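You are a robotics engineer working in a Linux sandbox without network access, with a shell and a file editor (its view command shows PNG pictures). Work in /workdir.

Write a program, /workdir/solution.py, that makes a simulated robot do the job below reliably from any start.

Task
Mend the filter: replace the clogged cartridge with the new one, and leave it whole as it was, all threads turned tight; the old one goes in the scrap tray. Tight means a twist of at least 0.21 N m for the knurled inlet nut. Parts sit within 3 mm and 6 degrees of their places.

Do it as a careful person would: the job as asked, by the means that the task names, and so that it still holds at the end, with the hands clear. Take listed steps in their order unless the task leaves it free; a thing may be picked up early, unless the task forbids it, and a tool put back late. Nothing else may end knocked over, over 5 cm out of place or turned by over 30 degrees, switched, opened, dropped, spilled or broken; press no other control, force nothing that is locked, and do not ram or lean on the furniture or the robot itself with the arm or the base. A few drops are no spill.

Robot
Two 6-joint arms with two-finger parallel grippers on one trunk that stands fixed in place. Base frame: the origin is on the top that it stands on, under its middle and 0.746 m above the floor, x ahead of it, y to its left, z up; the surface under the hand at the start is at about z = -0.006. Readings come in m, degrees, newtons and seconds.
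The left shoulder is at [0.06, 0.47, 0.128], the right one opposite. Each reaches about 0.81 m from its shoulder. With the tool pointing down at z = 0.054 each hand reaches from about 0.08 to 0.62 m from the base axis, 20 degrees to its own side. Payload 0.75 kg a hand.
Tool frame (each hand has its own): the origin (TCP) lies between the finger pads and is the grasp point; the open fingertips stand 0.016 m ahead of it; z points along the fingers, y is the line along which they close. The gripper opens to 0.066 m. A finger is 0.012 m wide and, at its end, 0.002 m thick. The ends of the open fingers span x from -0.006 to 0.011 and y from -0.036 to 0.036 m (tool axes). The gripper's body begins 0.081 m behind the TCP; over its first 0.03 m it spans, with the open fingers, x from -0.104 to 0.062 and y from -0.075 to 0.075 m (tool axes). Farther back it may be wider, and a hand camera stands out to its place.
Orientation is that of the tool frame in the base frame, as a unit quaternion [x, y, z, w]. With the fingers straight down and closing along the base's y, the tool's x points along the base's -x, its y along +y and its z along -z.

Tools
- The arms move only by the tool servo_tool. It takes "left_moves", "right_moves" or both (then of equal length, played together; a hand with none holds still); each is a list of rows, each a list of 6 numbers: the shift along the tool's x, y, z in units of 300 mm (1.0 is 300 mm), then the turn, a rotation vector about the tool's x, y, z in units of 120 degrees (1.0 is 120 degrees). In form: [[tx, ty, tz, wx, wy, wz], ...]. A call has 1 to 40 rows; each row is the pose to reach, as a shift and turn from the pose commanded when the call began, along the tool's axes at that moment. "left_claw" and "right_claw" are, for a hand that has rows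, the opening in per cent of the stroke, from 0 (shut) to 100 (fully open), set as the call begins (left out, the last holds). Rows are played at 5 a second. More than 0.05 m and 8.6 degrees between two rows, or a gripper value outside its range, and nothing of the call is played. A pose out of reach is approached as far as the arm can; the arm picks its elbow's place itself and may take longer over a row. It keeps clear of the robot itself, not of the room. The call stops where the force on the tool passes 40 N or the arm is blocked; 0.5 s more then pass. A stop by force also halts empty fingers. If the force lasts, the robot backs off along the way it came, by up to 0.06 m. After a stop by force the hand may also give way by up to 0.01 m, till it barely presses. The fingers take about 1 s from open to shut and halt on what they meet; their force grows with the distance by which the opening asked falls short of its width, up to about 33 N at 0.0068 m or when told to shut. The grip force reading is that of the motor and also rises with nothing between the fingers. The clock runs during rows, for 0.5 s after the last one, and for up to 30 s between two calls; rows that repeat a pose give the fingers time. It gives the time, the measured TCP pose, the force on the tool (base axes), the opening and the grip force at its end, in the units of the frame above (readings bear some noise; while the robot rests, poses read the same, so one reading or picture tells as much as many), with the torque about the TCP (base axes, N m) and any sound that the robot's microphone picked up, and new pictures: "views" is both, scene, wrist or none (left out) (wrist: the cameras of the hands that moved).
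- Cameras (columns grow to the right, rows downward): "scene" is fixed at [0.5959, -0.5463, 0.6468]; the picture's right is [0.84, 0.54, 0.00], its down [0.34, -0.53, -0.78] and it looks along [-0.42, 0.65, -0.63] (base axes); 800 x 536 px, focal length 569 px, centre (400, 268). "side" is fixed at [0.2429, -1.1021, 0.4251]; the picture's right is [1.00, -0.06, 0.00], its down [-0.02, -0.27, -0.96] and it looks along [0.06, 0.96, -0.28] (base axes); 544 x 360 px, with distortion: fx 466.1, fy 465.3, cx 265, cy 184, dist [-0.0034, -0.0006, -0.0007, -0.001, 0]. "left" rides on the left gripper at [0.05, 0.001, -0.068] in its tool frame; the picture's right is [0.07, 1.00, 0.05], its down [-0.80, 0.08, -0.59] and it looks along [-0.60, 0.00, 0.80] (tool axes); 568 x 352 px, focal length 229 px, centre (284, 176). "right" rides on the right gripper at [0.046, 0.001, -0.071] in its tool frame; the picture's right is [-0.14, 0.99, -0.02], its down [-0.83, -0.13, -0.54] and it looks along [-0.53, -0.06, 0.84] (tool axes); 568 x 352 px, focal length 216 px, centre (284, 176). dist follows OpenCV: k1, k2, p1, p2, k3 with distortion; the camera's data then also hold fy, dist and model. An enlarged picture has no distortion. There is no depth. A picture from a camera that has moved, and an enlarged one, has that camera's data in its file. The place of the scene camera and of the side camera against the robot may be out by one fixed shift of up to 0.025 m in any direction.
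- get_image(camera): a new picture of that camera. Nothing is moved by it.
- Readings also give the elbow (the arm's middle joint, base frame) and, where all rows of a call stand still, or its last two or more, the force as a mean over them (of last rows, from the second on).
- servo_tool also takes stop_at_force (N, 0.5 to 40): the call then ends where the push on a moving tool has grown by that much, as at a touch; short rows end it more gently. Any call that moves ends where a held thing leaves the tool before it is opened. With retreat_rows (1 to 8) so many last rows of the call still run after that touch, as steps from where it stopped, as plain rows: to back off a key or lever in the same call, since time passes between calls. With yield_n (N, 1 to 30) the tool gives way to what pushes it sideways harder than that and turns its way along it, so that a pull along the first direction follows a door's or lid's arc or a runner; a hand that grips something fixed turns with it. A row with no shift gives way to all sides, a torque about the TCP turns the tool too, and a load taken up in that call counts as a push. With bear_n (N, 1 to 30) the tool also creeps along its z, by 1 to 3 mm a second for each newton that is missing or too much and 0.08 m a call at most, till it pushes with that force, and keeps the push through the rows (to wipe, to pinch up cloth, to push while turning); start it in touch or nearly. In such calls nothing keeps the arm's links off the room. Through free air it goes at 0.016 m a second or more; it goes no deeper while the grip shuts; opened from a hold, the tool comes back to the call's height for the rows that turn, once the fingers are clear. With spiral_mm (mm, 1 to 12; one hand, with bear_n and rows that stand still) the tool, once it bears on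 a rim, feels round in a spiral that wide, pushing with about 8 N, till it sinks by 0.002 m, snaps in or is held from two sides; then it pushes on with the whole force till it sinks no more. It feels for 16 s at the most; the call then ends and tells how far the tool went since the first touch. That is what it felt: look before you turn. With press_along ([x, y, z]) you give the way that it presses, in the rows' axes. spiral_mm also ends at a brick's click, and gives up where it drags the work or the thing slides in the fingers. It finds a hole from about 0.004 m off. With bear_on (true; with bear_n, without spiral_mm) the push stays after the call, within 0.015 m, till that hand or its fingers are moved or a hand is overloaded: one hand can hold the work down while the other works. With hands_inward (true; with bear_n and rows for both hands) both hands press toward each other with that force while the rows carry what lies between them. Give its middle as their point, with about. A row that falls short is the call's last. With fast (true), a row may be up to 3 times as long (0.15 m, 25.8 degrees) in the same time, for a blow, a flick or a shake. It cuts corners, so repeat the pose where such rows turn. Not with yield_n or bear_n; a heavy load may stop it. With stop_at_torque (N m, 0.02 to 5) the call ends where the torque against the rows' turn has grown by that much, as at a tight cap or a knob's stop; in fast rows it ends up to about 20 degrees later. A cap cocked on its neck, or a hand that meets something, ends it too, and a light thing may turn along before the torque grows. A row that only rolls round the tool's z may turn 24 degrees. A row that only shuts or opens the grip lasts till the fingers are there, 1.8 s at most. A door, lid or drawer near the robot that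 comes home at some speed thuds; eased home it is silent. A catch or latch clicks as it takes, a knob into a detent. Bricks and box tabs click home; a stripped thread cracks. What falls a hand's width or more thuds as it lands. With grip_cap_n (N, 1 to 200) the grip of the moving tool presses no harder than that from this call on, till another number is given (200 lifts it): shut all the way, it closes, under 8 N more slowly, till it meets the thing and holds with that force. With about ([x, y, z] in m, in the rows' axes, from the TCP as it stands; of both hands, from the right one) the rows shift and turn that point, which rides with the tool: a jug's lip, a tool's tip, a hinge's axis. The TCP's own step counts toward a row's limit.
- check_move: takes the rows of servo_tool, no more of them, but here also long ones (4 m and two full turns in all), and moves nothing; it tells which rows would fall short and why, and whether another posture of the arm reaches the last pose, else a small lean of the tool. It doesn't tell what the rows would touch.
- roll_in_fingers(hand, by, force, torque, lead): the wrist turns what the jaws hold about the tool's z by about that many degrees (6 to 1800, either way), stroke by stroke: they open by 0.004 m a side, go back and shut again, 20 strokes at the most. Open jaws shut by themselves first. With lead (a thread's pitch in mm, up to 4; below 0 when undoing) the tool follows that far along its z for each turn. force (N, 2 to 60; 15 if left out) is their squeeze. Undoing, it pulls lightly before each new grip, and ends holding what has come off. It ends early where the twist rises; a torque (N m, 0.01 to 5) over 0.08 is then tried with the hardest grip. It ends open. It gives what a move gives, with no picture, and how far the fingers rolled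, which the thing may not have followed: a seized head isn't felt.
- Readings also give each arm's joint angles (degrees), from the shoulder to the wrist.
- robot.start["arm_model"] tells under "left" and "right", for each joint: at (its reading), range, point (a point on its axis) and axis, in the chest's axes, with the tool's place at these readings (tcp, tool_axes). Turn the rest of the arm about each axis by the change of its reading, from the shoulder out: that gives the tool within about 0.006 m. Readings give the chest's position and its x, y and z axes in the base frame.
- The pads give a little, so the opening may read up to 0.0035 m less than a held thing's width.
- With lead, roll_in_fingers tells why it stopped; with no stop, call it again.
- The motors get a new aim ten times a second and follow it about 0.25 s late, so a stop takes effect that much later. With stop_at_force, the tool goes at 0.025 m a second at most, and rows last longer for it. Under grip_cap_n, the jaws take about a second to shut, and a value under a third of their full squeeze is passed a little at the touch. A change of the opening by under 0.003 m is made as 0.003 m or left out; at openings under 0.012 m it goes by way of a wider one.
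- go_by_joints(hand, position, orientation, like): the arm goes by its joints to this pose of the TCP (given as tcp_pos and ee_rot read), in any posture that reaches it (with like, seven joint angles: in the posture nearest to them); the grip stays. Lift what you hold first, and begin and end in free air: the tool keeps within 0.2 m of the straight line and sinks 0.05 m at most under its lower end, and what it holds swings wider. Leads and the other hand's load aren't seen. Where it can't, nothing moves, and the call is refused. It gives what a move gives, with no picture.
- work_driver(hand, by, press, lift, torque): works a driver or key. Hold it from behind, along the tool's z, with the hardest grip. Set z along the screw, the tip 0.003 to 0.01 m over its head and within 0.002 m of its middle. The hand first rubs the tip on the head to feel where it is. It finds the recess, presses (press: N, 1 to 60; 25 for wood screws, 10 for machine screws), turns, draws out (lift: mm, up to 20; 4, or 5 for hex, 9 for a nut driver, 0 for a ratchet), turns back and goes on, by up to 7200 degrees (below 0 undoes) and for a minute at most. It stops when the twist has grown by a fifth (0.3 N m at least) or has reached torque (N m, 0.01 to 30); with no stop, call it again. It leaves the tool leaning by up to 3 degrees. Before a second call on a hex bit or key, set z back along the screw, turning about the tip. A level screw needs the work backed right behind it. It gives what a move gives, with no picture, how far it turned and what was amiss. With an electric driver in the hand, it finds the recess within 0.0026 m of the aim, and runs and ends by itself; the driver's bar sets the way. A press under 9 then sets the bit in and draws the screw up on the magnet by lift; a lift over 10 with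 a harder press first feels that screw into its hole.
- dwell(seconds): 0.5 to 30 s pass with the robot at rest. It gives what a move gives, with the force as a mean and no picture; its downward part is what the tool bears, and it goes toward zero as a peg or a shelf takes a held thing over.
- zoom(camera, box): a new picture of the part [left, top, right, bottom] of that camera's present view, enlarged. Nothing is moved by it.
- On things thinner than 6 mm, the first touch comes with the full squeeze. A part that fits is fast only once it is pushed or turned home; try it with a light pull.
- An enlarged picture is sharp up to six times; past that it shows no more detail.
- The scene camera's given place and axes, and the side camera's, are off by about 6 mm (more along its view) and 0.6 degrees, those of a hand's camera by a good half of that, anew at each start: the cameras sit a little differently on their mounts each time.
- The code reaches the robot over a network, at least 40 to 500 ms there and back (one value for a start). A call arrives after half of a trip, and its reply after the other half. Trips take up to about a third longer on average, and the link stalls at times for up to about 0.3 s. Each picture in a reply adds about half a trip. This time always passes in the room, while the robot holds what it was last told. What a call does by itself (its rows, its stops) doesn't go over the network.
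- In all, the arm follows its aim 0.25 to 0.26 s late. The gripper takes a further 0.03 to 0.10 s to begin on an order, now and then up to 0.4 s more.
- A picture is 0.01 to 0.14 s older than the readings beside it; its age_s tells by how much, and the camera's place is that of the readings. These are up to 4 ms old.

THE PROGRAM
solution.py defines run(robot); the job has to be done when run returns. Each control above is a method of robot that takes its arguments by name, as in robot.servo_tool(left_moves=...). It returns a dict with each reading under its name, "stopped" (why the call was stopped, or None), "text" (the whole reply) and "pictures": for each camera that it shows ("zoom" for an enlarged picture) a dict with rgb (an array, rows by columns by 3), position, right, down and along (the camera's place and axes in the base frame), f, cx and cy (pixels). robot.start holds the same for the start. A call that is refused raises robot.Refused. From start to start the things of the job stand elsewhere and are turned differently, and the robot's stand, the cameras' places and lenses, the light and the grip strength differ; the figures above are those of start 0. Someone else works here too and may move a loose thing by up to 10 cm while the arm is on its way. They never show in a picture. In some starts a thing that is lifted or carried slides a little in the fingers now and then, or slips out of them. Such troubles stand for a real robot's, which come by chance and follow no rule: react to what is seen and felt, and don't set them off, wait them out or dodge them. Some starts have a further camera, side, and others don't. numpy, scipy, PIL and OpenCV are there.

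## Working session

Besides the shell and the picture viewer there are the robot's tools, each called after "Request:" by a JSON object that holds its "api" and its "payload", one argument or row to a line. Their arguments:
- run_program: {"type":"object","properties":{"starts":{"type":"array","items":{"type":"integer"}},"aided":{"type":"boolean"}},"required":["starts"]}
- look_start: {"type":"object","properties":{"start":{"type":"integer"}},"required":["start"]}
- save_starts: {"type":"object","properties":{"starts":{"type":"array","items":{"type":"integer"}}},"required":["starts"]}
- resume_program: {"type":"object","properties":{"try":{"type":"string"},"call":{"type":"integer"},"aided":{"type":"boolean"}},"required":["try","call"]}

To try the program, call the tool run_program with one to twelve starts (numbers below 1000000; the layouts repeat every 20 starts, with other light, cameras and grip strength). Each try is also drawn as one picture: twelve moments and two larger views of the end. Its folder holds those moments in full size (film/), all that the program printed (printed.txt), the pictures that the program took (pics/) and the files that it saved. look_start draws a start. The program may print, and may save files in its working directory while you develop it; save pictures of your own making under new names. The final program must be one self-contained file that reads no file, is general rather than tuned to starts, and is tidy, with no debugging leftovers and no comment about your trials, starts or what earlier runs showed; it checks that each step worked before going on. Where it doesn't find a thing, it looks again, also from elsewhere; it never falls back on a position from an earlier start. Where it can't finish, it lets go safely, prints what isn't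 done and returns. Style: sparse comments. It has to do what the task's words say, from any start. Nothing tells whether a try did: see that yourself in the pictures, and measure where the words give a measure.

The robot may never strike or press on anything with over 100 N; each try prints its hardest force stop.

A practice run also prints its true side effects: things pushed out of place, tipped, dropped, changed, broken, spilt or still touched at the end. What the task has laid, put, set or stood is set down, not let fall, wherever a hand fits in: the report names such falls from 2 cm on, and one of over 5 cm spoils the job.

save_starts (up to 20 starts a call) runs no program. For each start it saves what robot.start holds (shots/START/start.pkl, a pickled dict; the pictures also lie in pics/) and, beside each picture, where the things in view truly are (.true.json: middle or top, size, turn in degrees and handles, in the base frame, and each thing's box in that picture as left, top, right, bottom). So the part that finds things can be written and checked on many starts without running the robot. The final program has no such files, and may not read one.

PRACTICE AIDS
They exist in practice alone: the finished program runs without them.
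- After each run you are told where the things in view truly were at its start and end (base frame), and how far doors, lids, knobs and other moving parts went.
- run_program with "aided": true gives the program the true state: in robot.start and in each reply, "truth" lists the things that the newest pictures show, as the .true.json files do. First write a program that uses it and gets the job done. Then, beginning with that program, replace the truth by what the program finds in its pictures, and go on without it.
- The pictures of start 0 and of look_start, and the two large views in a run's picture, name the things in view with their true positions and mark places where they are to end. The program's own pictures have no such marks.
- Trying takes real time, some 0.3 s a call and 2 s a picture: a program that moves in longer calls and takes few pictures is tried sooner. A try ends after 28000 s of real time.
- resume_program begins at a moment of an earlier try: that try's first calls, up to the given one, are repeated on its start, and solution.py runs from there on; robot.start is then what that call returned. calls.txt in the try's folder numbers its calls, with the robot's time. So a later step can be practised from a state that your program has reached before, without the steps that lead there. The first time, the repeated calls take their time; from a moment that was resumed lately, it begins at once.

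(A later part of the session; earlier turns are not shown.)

```bash
cd /workdir && ls && cat build.sh && wc -l src/* && cat src/a_vision.py
```

```text
build.sh
clean.py
dev
pics
runs
shots
solution.py
src
src_v1
start0
cd /workdir; cat src/a_vision.py src/b_arm.py src/c_job.py > clean.py
if [ "$1" = clean ]; then cp clean.py solution.py; else cat clean.py src/z_debug.py $1 > solution.py; fi; python3 -c "import solution"
  282 src/a_vision.py
  193 src/b_arm.py
  874 src/c_job.py
   76 src/z_debug.py
 1425 total
"""Replace the clogged cartridge of a shower filter and screw the filter shut again."""
import copy
from collections import namedtuple
from itertools import chain, compress, product

import cv2
import numpy as np
from scipy.optimize import least_squares
from scipy.spatial.transform import Rotation

MM = 1e-3
DEG = np.pi / 180
UP = np.array([0.0, 0.0, 1.0])
FLAT = np.array([1.0, 1.0, 0.0])
DOWN = np.diag([-1.0, 1.0, -1.0])
norm = np.linalg.norm


class Failure(Exception):
    """The job cannot go on."""


class Retry(Exception):
    """A step went amiss and may be tried again after another look."""


def unit(v):
    return v / (norm(v, axis=-1, keepdims=True) + 1e-12)


def rot(vector):
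    return Rotation.from_rotvec(vector).as_matrix()


def rotvec(matrix):
    return Rotation.from_matrix(matrix).as_rotvec()


def across(v):
    """Two unit vectors square to v and to each other."""
    a = unit(np.cross(v, np.eye(3)[np.argmin(np.abs(v))]))
    return np.array([a, np.cross(unit(v), a)])


def gap(a, b):
    return norm((np.asarray(a) - b)[..., :2], axis=-1)


def square(half, step):
    g = np.arange(-round(half / step), round(half / step) + 1) * step
    return np.stack(np.meshgrid(g, g, [0.0]), -1)[:, :, 0]


def circle(centre, radius, axis):
    a = np.linspace(0, 2 * np.pi, 24, endpoint=False)
    return centre + radius * np.c_[np.cos(a), np.sin(a)] @ across(axis)


def angle(a, b):
    return np.arctan2(norm(np.cross(a, b)), a @ b)


def turn_onto(a, b):
    """The shortest rotation vector that takes direction a to b."""
    return unit(np.cross(a, b) + 1e-9 * across(a)[0]) * angle(a, b)


def excess(value, limit, scale):
    return (np.maximum(value - limit, 0) / scale) ** 2


def cheapest(options):
    """Of (cost, choice) pairs, the choice that costs least."""
    return min(options, key=lambda option: option[0], default=(0, None))[1]


def inset(mask):
    """How many cells deep each cell lies within a mask."""
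    return cv2.distanceTransform(np.uint8(mask), cv2.DIST_L2, 5)


# ---------------------------------------------------------------- seeing

Fit = namedtuple("Fit", "score top axis")
STAGES = ((0.04, 0.08), (0.02, 0.12), (0.009, 0.25))  # blur per radius, knee


def best_of(fits):
    return max(fits, key=lambda fit: fit.score)


class Shape:
    """A turned part in mm below the middle of its top: solids (r, from, to), marks (r, depth)."""

    def __init__(self, solids, marks, scale=1.0):
        self.solids = np.array(solids, float) * MM * scale
        ends = [(r, d) for r, *depths in solids for d in depths]
        self.rings = np.array(ends + marks, float) * MM * scale
        self.radius = self.solids[:, 0].max()
        self.height = self.solids[:, 2].max()

    def middle(self, top, axis):
        return top - self.height / 2 * axis

    def hang(self, axis):
        """How far the lowest point lies under the middle of the top."""
        return (self.rings @ [gap(axis, 0), axis[2]]).max()

    def outline(self, eye, axis, count):
        """Points and tangents of the edges that show from eye, taken from the top's middle."""
        frame = np.vstack([across(axis), axis])
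        eye = frame @ eye
        facing = np.arctan2(eye[1], eye[0])
        points, tangents = [], []
        for r, depth in self.rings:
            a = np.linspace(0, 2 * np.pi, int(count * np.sqrt(r / self.radius)), endpoint=False)
            points.append(np.c_[r * np.cos(a), r * np.sin(a), 0 * a - depth])
            tangents.append(np.c_[-np.sin(a), np.cos(a), 0 * a])
        for r, start, end in self.solids:
            if norm(eye[:2]) > 1.2 * r:
                seen = (end - start) * norm(unit(eye)[:2])
                z = np.linspace(start, end, int(count * seen / self.radius / 6) + 3)[1:-1]
                for a in facing + np.array([-1, 1]) * np.arccos(r / norm(eye[:2])):
                    points.append([r * np.cos(a), r * np.sin(a), 0] - z[:, None] * UP)
                    tangents.append(np.tile(UP, (len(z), 1)))
        points, tangents = np.vstack(points), np.vstack(tangents)
        sight = points + np.geomspace(0.5 * MM, 0.12, 28)[:, None, None] * unit(eye - points)
        off_axis, depth = norm(sight[..., :2], axis=-1), -sight[..., 2]
        shows = np.ones(len(points), bool)
        for r, start, end in self.solids:
            inside = (depth > start + 1.1 * MM) & (depth < end - 1.1 * MM)
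            shows &= ~(inside & (off_axis < r - 0.02 * MM)).any(0)
        return points[shows] @ frame, tangents[shows] @ frame


def shapes(scale):
    nut = [(9.85, 0.4, 13), (15.8, 13.3, 26)], [(6.2, 0)]
    return {
        "nut": Shape(*nut, scale),
        "cartridge": Shape([(21.5, 0, 23)], [(6.3, 1), (6.3, 22)], scale),
        "shell": Shape([(27.5, 2, 81)], [(25.4, 0), (6, 0), (27.5, 63), (27.5, 67), (23.8, 81)], scale),
        "filter": Shape(nut[0] + [(27.5, 28, 107)], nut[1] + [(25.4, 26), (27.5, 89), (27.5, 93)], scale),
    }


class View:
    """A picture and the place that it was taken from."""

    def __init__(self, picture):
        self.picture = picture
        self.log = np.log(np.asarray(picture["rgb"], np.float32) + 12)
        self.f = picture["f"]
        self.centre = np.array([picture["cx"], picture["cy"]]) - 0.5
        self.pos = np.array(picture["position"], float)
        axes = np.stack([picture["right"], picture["down"], picture["along"]], 1)
        self.axes = Rotation.from_matrix(axes).as_matrix()
        self.fields = {}
        self.mask = np.float32(1)

    def pixel(self, points):
        local = (points - self.pos).astype(np.float32) @ self.axes.astype(np.float32)
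        return local[..., :2] * (self.f / np.maximum(local[..., 2:], MM)) + self.centre.astype(np.float32)

    def sample(self, image, points, outside=0.0):
        """Values of image at a 2-D array of points in the room."""
        return cv2.remap(image, self.pixel(points).astype(np.float32), None, cv2.INTER_LINEAR,
                         borderValue=(outside,) * 3)

    def edges(self, sigma, knee):
        """Edge directions as doubled angles, their strength saturating at the knee."""
        sigma = 1.3 ** round(np.log(max(sigma, 1.0)) / np.log(1.3))
        if (sigma, knee) not in self.fields:
            image = cv2.GaussianBlur(2 * self.log - self.log.mean(2, keepdims=True), (0, 0), sigma)
            gx, gy = (cv2.Sobel(image, cv2.CV_32F, i, 1 - i, scale=0.31 * sigma) for i in (1, 0))
            xx, xy, yy = (gx * gx).mean(2), (gx * gy).mean(2), (gy * gy).mean(2)
            size = np.sqrt(xx + yy)[..., None] + 1e-6
            self.fields[sigma, knee] = self.mask * np.dstack([yy - xx, -2 * xy]) / (size * (size + knee))
        return self.fields[sigma, knee]

    def support(self, outlines, tangents, blur, knee):
        """How well each point of many like outlines lies on an edge (-1 to 1), and the points' weights."""
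        mean = outlines.mean(0)
        strokes = self.pixel(mean + MM * tangents) - self.pixel(mean - MM * tangents)
        tx, ty = unit(strokes).T
        depth = max((mean.mean(0) - self.pos) @ self.axes[:, 2], 0.04)
        found = self.sample(self.edges(blur * self.f / depth, knee), outlines)
        return found[..., 0] * (tx * tx - ty * ty) + found[..., 1] * (2 * tx * ty), norm(strokes, axis=1) + 1e-6

    def match(self, outlines, tangents, blur, knee=0.08):
        support, weights = self.support(outlines, tangents, blur, knee)
        return support @ weights / weights.sum()

    def weaker_half(self, shape, fit):
        """The support for the worse half of an outline: chance likenesses show on one or two sides only."""
        points, tangents = shape.outline(self.pos - fit.top, fit.axis, 72)
        support = self.support((fit.top + points)[None], tangents, 0.4 * MM, 0.08)[0][0]
        pixels = self.pixel(fit.top + points)
        sector = (np.arctan2(*(pixels - (pixels.max(0) + pixels.min(0)) / 2).T) // (np.pi / 4)).astype(int) % 8
        return np.sort(np.bincount(sector, support, 8) / np.maximum(np.bincount(sector, None, 8), 1))[:4].mean()

    def since(self, earlier):
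        """This picture with only those edges that are new since an earlier one from the same place."""
        change = cv2.GaussianBlur(self.log - earlier.log, (0, 0), 1.5)
        changed = np.abs(change - np.median(change, (0, 1))).max(2) > 0.12
        view = copy.copy(self)
        view.fields, view.mask = {}, cv2.dilate(np.float32(changed), np.ones((9, 9)))[..., None]
        return view

    def scan(self, shape, tiles, axis=UP, count=1):
        """The best places for a part's top within level tiles 40 mm wide."""
        grid = square(20 * MM, 2 * MM).reshape(-1, 3)
        found = []
        for tile in tiles.reshape(-1, 3):
            if self.mask.ndim and not self.sample(self.mask, shape.middle(tile, axis) + grid[None]).any():
                continue
            points, tangents = shape.outline(self.pos - tile, axis, 28)
            scores = self.match((tile + grid)[:, None] + points, tangents, 1.2 * MM)
            found.append((scores.max(), tile + grid[scores.argmax()]))
        best = []
        for score, top in sorted(found, key=lambda f: -f[0]):
            if len(best) < count and all(gap(top, other) > shape.radius for _, other in best):
                best.append((score, top))
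        return best

    def refine(self, shape, top, axis, hinges, stages):
        random = np.random.default_rng(0)
        hinges = np.reshape(hinges, (-1, 3))
        for share, knee in stages:
            blur, ray = share * shape.radius, top - self.pos
            shifts = np.vstack([across(ray), 0.5 * ray / shape.radius])
            points, tangents = shape.outline(-ray, axis, 72)
            mean = np.zeros(3 + len(hinges))
            spread = np.eye(len(mean)) * (1.6 * blur) ** 2
            for _ in range(6):
                trial = random.multivariate_normal(mean, spread, 200)
                turns = rot(trial[:, 3:] @ hinges / shape.radius)
                outlines = (top + trial[:, :3] @ shifts)[:, None] + points @ turns.transpose(0, 2, 1)
                strayed = (trial[:, 2:] ** 2).sum(1) / (20 * blur) ** 2
                best = trial[np.argsort(strayed - self.match(outlines, tangents, blur, knee))[:24]]
                spread = (best - mean).T @ (best - mean) / len(best)
                mean = best.mean(0)
            top, axis = top + mean[:3] @ shifts, rot(mean[3:] @ hinges / shape.radius) @ axis
        points, tangents = shape.outline(self.pos - top, axis, 72)
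        return Fit(self.match((top + points)[None], tangents, 0.4 * MM)[0], top, axis)

    def fit(self, shape, top, axis=UP, hinges=()):
        """Refine a part's place, and its tilt about the hinges."""
        return best_of(self.refine(shape, top, axis, hinges, STAGES[first:]) for first in (0, 1))

    def locate(self, shape, near, within, axis=UP, hinges=()):
        tiles = near + square(within - 20 * MM, 40 * MM)
        starts = [top for _, top in self.scan(shape, tiles, axis, 2)]
        return best_of(self.fit(shape, top, axis, hinges) for top in starts + [near])

    def colours(self, centre, radius, axis=UP):
        """Log colours round a circle."""
        return self.sample(self.log, circle(centre, radius, axis)[None], np.nan)[0]

    def cartridge_colour(self, shape, top, axis):
        toward = unit(self.pos - top)
        if abs(toward @ axis) > 0.3:
            face = top if toward @ axis > 0 else top - shape.height * axis
            own = self.colours(face, 0.7 * shape.radius, axis)
        else:
            own = self.colours(top - shape.height / 2 * axis, 0.4 * shape.height, toward)
        red, green, blue = np.nanmedian(own, 0)
        if red - green < -0.25:
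            return "mineral"
        if red - blue > 0.4:
            return "clogged"
        return "carbon" if green - np.percentile(self.log[::4, ::4, 1], 80) < -0.45 else "new"

    def redness(self):
        return self.log[..., 0] - self.log[..., 1]

    def plain(self, grid, step):
        """Which points of a level grid lie in wide patches that look bare."""
        surface = self.sample(cv2.GaussianBlur(self.log, (0, 0), 1.2), grid)
        slope = np.hypot(*np.gradient(surface, axis=(0, 1))).max(2)
        lit = surface.mean(2) > np.percentile(self.log.mean(2), 70) - 0.6
        cores = inset((slope < 0.05) & lit) * step > 0.028
        return inset(~cores) * step < 0.028
```

```bash
cd /workdir && cat src/b_arm.py src/z_debug.py
```

```text
class Camera:
    def __init__(self, robot, name, arm=None):
        self.robot, self.name, self.arm = robot, name, arm
        self.shift = np.zeros(3)
        self.whole = self.first = None

    def develop(self, picture):
        view = View(picture)
        view.camera = self
        view.pos = view.pos + self.shift
        if self.arm:
            tcp, axes = self.arm.pose(self.arm.read)
            view.joints, view.mount = self.arm.read, ((view.pos - tcp) @ axes, axes.T @ view.axes)
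            self.arm.place_view(view)
        return view

    def look(self):
        self.whole = self.develop(self.robot.get_image(camera=self.name)["pictures"][self.name])
        return self.whole

    def zoom(self, centre, radius):
        """An enlarged picture of a ball of the room."""
        frame = copy.copy(self.whole or self.look())
        if self.arm:
            frame.joints = self.arm.read
            self.arm.place_view(frame)
        rim = frame.pixel(circle(centre, radius, centre - frame.pos))
        size = np.array(frame.log.shape[1::-1])
        low = np.clip(rim.min(0), 0, size - 40)
        box = [int(v) for v in np.r_[low, np.clip(rim.max(0), low + 40, size)]]
        return self.develop(self.robot.zoom(camera=self.name, box=box)["pictures"]["zoom"])


# ---------------------------------------------------------------- moving

STROKE = 0.066
TIP = 0.016
# How far each joint's command must lie beyond its goal when it turns down, and up.
LAG = np.array([[-0.12, 0, -1.1, -0.12, -0.25, -0.2], [0.12, -0.1, -0.2, 0.12, 0.25, 0.2]]) * DEG
LAG_PER_REACH = np.array([[0, -3.5, 0, 0, 0, 0], [0] * 6]) * DEG
# Likely size of the errors in the six joint readings and in the hand camera's place and aim.
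DOUBT = np.r_[0.01, 0.015, 0.015, 0.06, 0.06, 0.06, [3 * MM] * 3, [0.006] * 3]
FLANGE = rot([0, np.pi / 2, 0])


class Arm:
    """Joints: waist, shoulder, elbow, forearm roll, wrist pitch, tool roll; all zero when stretched ahead."""

    def __init__(self, robot, side):
        self.robot, self.side = robot, side
        model = robot.start["arm_model"][side]
        points = np.array(model["point"] + [model["tcp"]])[[1, 3, 5, 7]]
        self.shoulder = points[0] + robot.start["chest position"]
        self.links = norm(np.diff(points, axis=0), axis=1)
        self.camera = Camera(robot, side, self)
        self.errors = np.zeros(12)
        self.calibrated = self.parked = False
        self.held = None
        self.rising = np.zeros(6, int)
        self.note(robot.start)
        self.rebase()

    def pose(self, q):
        q = np.asarray(q)
        upper = Rotation.from_euler("ZY", q[..., :2])
        fore = upper * Rotation.from_rotvec(q[..., 2:3] * [0, 1, 0])
        hand = fore * Rotation.from_euler("XYX", q[..., 3:])
        tcp = sum(link.apply([length, 0, 0]) for link, length in zip((upper, fore, hand), self.links))
        return self.shoulder + tcp, hand.as_matrix() @ FLANGE

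    def wrist(self, tcp, axes):
        return tcp - self.links[2] * axes[..., 2] - self.shoulder

    def joints(self, tcp, axes):
        w, (upper, fore, _) = self.wrist(tcp, axes), self.links
        waist = np.arctan2(w[..., 1], w[..., 0])
        elbow = np.arccos(np.clip(((w * w).sum(-1) - upper ** 2 - fore ** 2) / (2 * upper * fore), -1, 0.98))
        lift = np.arctan2(w[..., 2], gap(w, 0)) + np.arctan2(fore * np.sin(elbow), upper + fore * np.cos(elbow))
        forearm = Rotation.from_euler("ZY", np.stack([waist, elbow - lift], -1))
        rest = (forearm.inv() * Rotation.from_matrix(axes @ FLANGE.T)).as_euler("XYX")
        return np.concatenate([np.stack([waist, -lift, elbow], -1), rest], -1)

    def strain(self, tcp, axes):
        """Zero for a pose well within reach; over about 10 for one that cannot be taken."""
        q = self.joints(tcp, axes) / DEG
        return (excess(norm(self.wrist(tcp, axes), axis=-1), 0.578, 6 * MM) + excess(q[..., 2], 140, 3)
                + excess(abs(q[..., 3]), 80, 10) + excess(abs(q[..., 4] - 70), 45, 2)
                + excess(abs(q[..., 5]), 155, 4))

    def reading(self, name):
        return self.reply[f"{self.side}_{name}"]

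    def note(self, reply):
        self.reply = reply
        self.read = self.joints(np.array(self.reading("tcp_pos")),
                                Rotation.from_quat(self.reading("ee_rot")).as_matrix())
        self.q = self.read + self.errors[:6]
        self.tcp, self.axes = self.pose(self.q)
        self.width = self.reading("gripper_width")

    def aim(self, read):
        """The command that brings the joints to these readings, given the way each is turning."""
        reach = self.links[:2] @ np.cos(np.cumsum(read[1:3]))
        return self.pose(read + (self.lag + reach * LAG_PER_REACH)[self.rising, range(6)])

    def rebase(self):
        """After a stop the command lies wherever the tool got to."""
        self.lag = LAG.copy()
        self.command = self.aim(self.read)

    def place_view(self, view):
        tcp, axes = self.pose(view.joints + self.errors[:6])
        view.pos = tcp + axes @ (view.mount[0] + self.errors[6:9])
        view.axes = axes @ view.mount[1] @ rot(self.errors[9:])

    def send(self, poses, claw=None, **options):
        """Play commanded poses; tells whether they were cut short."""
        if claw is not None:
            options[f"{self.side}_claw"] = float(np.clip(100 * claw / STROKE, 0, 100))
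        cut = False
        while poses and not cut:
            (origin, frame), batch, poses = self.command, poses[:40], poses[40:]
            rows = [np.r_[(p - origin) @ frame / 0.3, rotvec(frame.T @ a) / (120 * DEG)].tolist() for p, a in batch]
            self.note(self.robot.servo_tool(**{f"{self.side}_moves": rows}, **options))
            self.command = batch[-1]
            cut = bool(self.reply["stopped"]) or "out of reach" in self.reply["text"]
        if cut:
            self.rebase()
        if self.held and ("left the tool" in self.reply["text"] or self.width < 0.012):
            part, self.held = self.held, None
            part.lost = True
            raise Retry(f"the {part} slipped out of the fingers")
        return cut

    def follow(self, path, free=True, **options):
        """Go through true joint angles, leading each joint by its lag, which free moves refine."""
        poses, turned = [self.command], self.q
        for q in path:
            moving = abs(q - turned) > 0.04 * DEG
            self.rising = np.where(moving, q > turned, self.rising)
            turned = np.where(moving, q, turned)
            (p0, a0), (p1, a1) = poses[-1], self.aim(q - self.errors[:6])
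            turn = rotvec(a0.T @ a1)
            rows = int(max(norm(p1 - p0) / 0.048, norm(turn) / (8.3 * DEG))) + 1
            poses += [(p0 + t * (p1 - p0), a0 @ rot(t * turn)) for t in np.linspace(0, 1, rows + 1)[1:]]
        cut = self.send(poses[1:] + poses[-1:], **options)
        if free and not cut:
            short = np.clip(path[-1] - self.q, -1.5 * DEG, 1.5 * DEG)
            self.lag += 0.35 * short
            self.lag[self.rising, range(6)] += 0.45 * short
        return cut

    def line(self, tcp, axes=None, step=0.02, **options):
        turn = np.zeros(3) if axes is None else rotvec(self.axes.T @ axes)
        rows = int(max(norm(tcp - self.tcp) / step, norm(turn) / (6 * DEG))) + 1
        t = np.linspace(0, 1, rows + 1)[1:, None]
        return self.follow(self.joints(self.tcp + t * (tcp - self.tcp), self.axes @ rot(t * turn)), **options)

    def feel(self, tcp, axes=None, force=7, share=1.0):
        """Go down to tcp by stages so short that the soft joints limit the push; tells if something was met."""
        stage = share * np.clip(0.045 * gap(tcp, self.shoulder) ** 2, 3 * MM, 10 * MM)
        for z in np.linspace(self.tcp[2], tcp[2], int(abs(tcp[2] - self.tcp[2]) / stage) + 2)[1:]:
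            cut = self.line(tcp * FLAT + z * UP, axes, 4 * MM, free=False)
            short, push = self.tcp[2] - z, self.reading("contact_force")[2]
            if cut or (short > 2.5 * MM and push > force) or (short > 6 * MM and z == tcp[2]):
                self.relax()
                return True
        return False

    def relax(self):
        """Stop pushing against whatever holds the tool."""
        self.send([self.aim(self.read)] * 2)

    def settle(self, tcp, axes, tolerance=0.6 * MM):
        """Come down onto a pose in free air by short steps, correcting as it goes."""
        for above in np.array([6, 4, 2.5, 1.2, 0, 0, 0]) * MM:
            self.line(tcp + above * UP, axes)
            if above < 5 * MM and gap(self.tcp, tcp) < tolerance:
                return

    def roll(self, turn, rise=0.0, step=20 * DEG, **options):
        """Turn about the tool's axis; positive is clockwise seen from above."""
        tcp, axes = self.command
        shares = np.linspace(0, 1, int(np.ceil(abs(turn) / step)) + 1)[1:]
        return self.send([(tcp + t * rise * UP, axes @ rot(t * turn * UP)) for t in shares], **options)

    def claw(self, opening):
        for _ in range(3):
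            self.send([self.command] * 2, claw=opening)
            if abs(self.width - min(opening, STROKE)) < 3 * MM or (not opening and self.reading("grip_force") > 15):
                return


# ======== dev only
import pickle, traceback, time
np.set_printoptions(precision=1, suppress=True, linewidth=220)
_D = dict(views=[], calls=[], n=0, truth={}, clock=0, depth=0)
import builtins
def _p(*a):
    with open('log.txt', 'a') as f: builtins.print(f"[{_D['n']:3d} {_D['clock']:5.0f}]" + ' ' * _D['depth'], *a, file=f)
def print(*a): builtins.print(*a); _p('>>', *a)
class _Robot:
    def __init__(s, r): s.r = r; s.start = r.start; s.Refused = r.Refused
    def __getattr__(s, k):
        def f(**a):
            r = getattr(s.r, k)(**a); _D['n'] += 1; _D['clock'] = r.get('clock', _D['clock'])
            if r.get('pictures'): _D['truth'] = {t['name']: t for t in r.get('truth', [])}
            if k == 'servo_tool':
                sd = 'left' if 'left_moves' in a else 'right'
                _D['calls'].append((_D['n'], sd, {x: y for x, y in a.items()}, {x: y for x, y in r.items() if x not in ('pictures', 'truth')}))
                ex = [l[:110] for l in r['text'].split('\n') if not l.startswith(('left', 'right', 'clock', 'chest')) and 'as much as was asked' not in l]
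                if ex: _p('  !', ex)
            return r
        return f
def _wrap(cls, name, post=None, pre=None):
    o = getattr(cls, name)
    def f(s, *a, **k):
        if pre: pre(s, *a, **k)
        _D['depth'] += 1
        try: r = o(s, *a, **k)
        finally: _D['depth'] -= 1
        if post: post(s, r, *a, **k)
        return r
    setattr(cls, name, f)
def _tr(part):
    for n, t in _D['truth'].items():
        if str(part) in n and 'centre' in t:
            return np.array([*t['centre'][:2], t['foot_top_z'][1]]), t['tilt']
    return None, None
def _dev(s, v, pic):
    v.rec = dict(n=_D['n'], cam=s.name, pic={k: x for k, x in pic.items() if k != 'rgb'}, png=cv2.imencode('.png', np.asarray(pic['rgb']))[1], pos=v.pos, axes=v.axes, truth=_D['truth'], fits=[], scale=_D['job'].scale,
                 tool=(s.arm.tcp, s.arm.axes) if s.arm else None, held=str(s.arm.held) if s.arm else None, joints=getattr(v, 'joints', None), mount=getattr(v, 'mount', None))
    _D['views'].append(v.rec)
_wrap(Camera, 'develop', _dev)
def _fit(v, r, shape, *a, **k): v.rec['fits'].append((shape.solids, shape.rings, tuple(r), v.pos, v.axes)); _D['fit'] = r
_wrap(View, 'fit', _fit)
def _loc(v, r, shape, near, *a, **k): _fit(v, r, shape); _p(f'locate {v.camera.name} r{shape.radius*1e3:.0f} score {r.score:.2f}', r.top * 1e3, 'd', (r.top - near) * 1e3, 'tilt', r.axis[:2] / DEG)
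_wrap(View, 'locate', _loc)
def _col(v, r, shape, top, axis):
    c = np.nanmedian(v.colours(top, .7 * shape.radius, axis), 0); _p(f'colour {r} rg {c[0]-c[1]:.2f} rb {c[0]-c[2]:.2f} lum {c[1]-np.percentile(v.log[::4, ::4, 1], 80):.2f}')
_wrap(View, 'cartridge_colour', _col)
def _sight(j, r, arm, part, *a, **k):
    t, tilt = _tr(part); _p('sight', part, r, part.top * 1e3, '' if t is None else f'TRUE err {(part.top - t) * 1e3} tilt {tilt}')
_wrap(Job, 'sight', _sight)
def _grip(j, r, arm):
    p = arm.held; t, tilt = _tr(p); _p('grip', p, f"{_D['fit'].score:.2f}", p.grip[0] * 1e3, p.grip[1][:2] / DEG, 'w', arm.width, 'top-foot', (r - j.foot) * 1e3, '' if t is None else f'TRUE err {(r - t) * 1e3} tilt {tilt}')
_wrap(Job, 'check_grip', _grip)
_wrap(Arm, 'feel', lambda a, r, tcp, *x, **k: _p('feel', r, 'left', (a.tcp - tcp) * 1e3, 'F', a.reading('contact_force')))
_wrap(Arm, 'settle', lambda a, r, tcp, axes, *x, **k: _p('settle', (a.tcp - tcp) * 1e3, 'rot', rotvec(a.axes @ axes.T) / DEG, 'calls', _D['n'] - _D['n0']), lambda a, *x, **k: _D.update(n0=_D['n']))
_wrap(Arm, 'roll', lambda a, r, turn, *x, **k: a.width < .04 and _p(f'roll {turn/DEG:.0f}', r, (a.tcp - _D['job'].foot) * 1e3, f'q {a.q[5]/DEG:.1f} F', a.reading('contact_force'), 'Tz', a.reading('ft_torque')[2], 'w', a.width, a.reading('grip_force')))
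_wrap(Job, 'solve', lambda j, r, arm, s, *a: len(s) > 7 and _p('solve', len(s), r[0] * 1e3, f'k {r[1]:.4f}', arm.errors[:6] / DEG, arm.errors[6:9] * 1e3, 'res', np.array([norm(np.cross(unit(x), (r[0] - v.pos) @ v.axes)) for v, x in s]) * 1e3))
_wrap(Job, 'measure_filter', lambda j, r, *a: _p('FILTER foot', j.foot * 1e3, f'k {j.scale:.4f} nut slack {(j.nut.top[2]-j.seat(j.nut)[2])*1e3:.1f}', [(n, t['centre'], t['foot_top_z']) for n, t in _D['truth'].items() if 'nut' in n or 'shell' in n]))
_wrap(Job, 'tray_in', lambda j, r, v: _p('tray_in', v.camera.name, None if r is None else r * 1e3, _D['truth'].get('scrap tray', {}).get('centre')))
_wrap(Job, 'free_spot', lambda j, r, *a: _p('spot', r * 1e3, 'bare', inset(j.bare)[cell(r)] * 4, 'inland', j.inland[cell(r)].round(3)))
_wrap(Job, 'plan_grip', lambda j, r, arm, *a: _p('plan', arm.side, r[0] * 1e3, 'q', arm.joints(*r) / DEG, f'lean {angle(r[1][:, 2], -UP)/DEG:.0f}'))
_wrap(Job, 'survey', lambda j, r: (_p('shifts', [c.shift * 1e3 for c in j.fixed]), _D.update(bare=(j.bare.copy(), j.inland.copy()))))
for _n in ('step', 'search', 'confirm', 'recover', 'calibrate', 'unscrew', 'screw_on', 'thread_on', 'set_down', 'bin'):
    _wrap(Job, _n, None, lambda j, *a, _n=_n, **k: _p(_n.upper(), *[x.side if isinstance(x, Arm) else x * 1e3 if isinstance(x, np.ndarray) else str(x) for x in a]))
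_wrap(Job, 'is_part', lambda j, r, p, v, f: _p('is_part', r, f'{f.score:.2f} half {v.weaker_half(j.shapes[p.kind], f):.2f} axis', f.axis))
_wrap(Job, '__init__', lambda j, *a: _D.update(job=j))
_run = run
def run(robot):
    t0 = time.process_time()
    try: _run(_Robot(robot))
    except Exception: print(traceback.format_exc())
    _p('cpu', round(time.process_time() - t0), 'pictures', len(_D['views']))
    pickle.dump({k: _D.get(k) for k in ('views', 'calls', 'bare')}, open('dbg.pkl', 'wb'))
```

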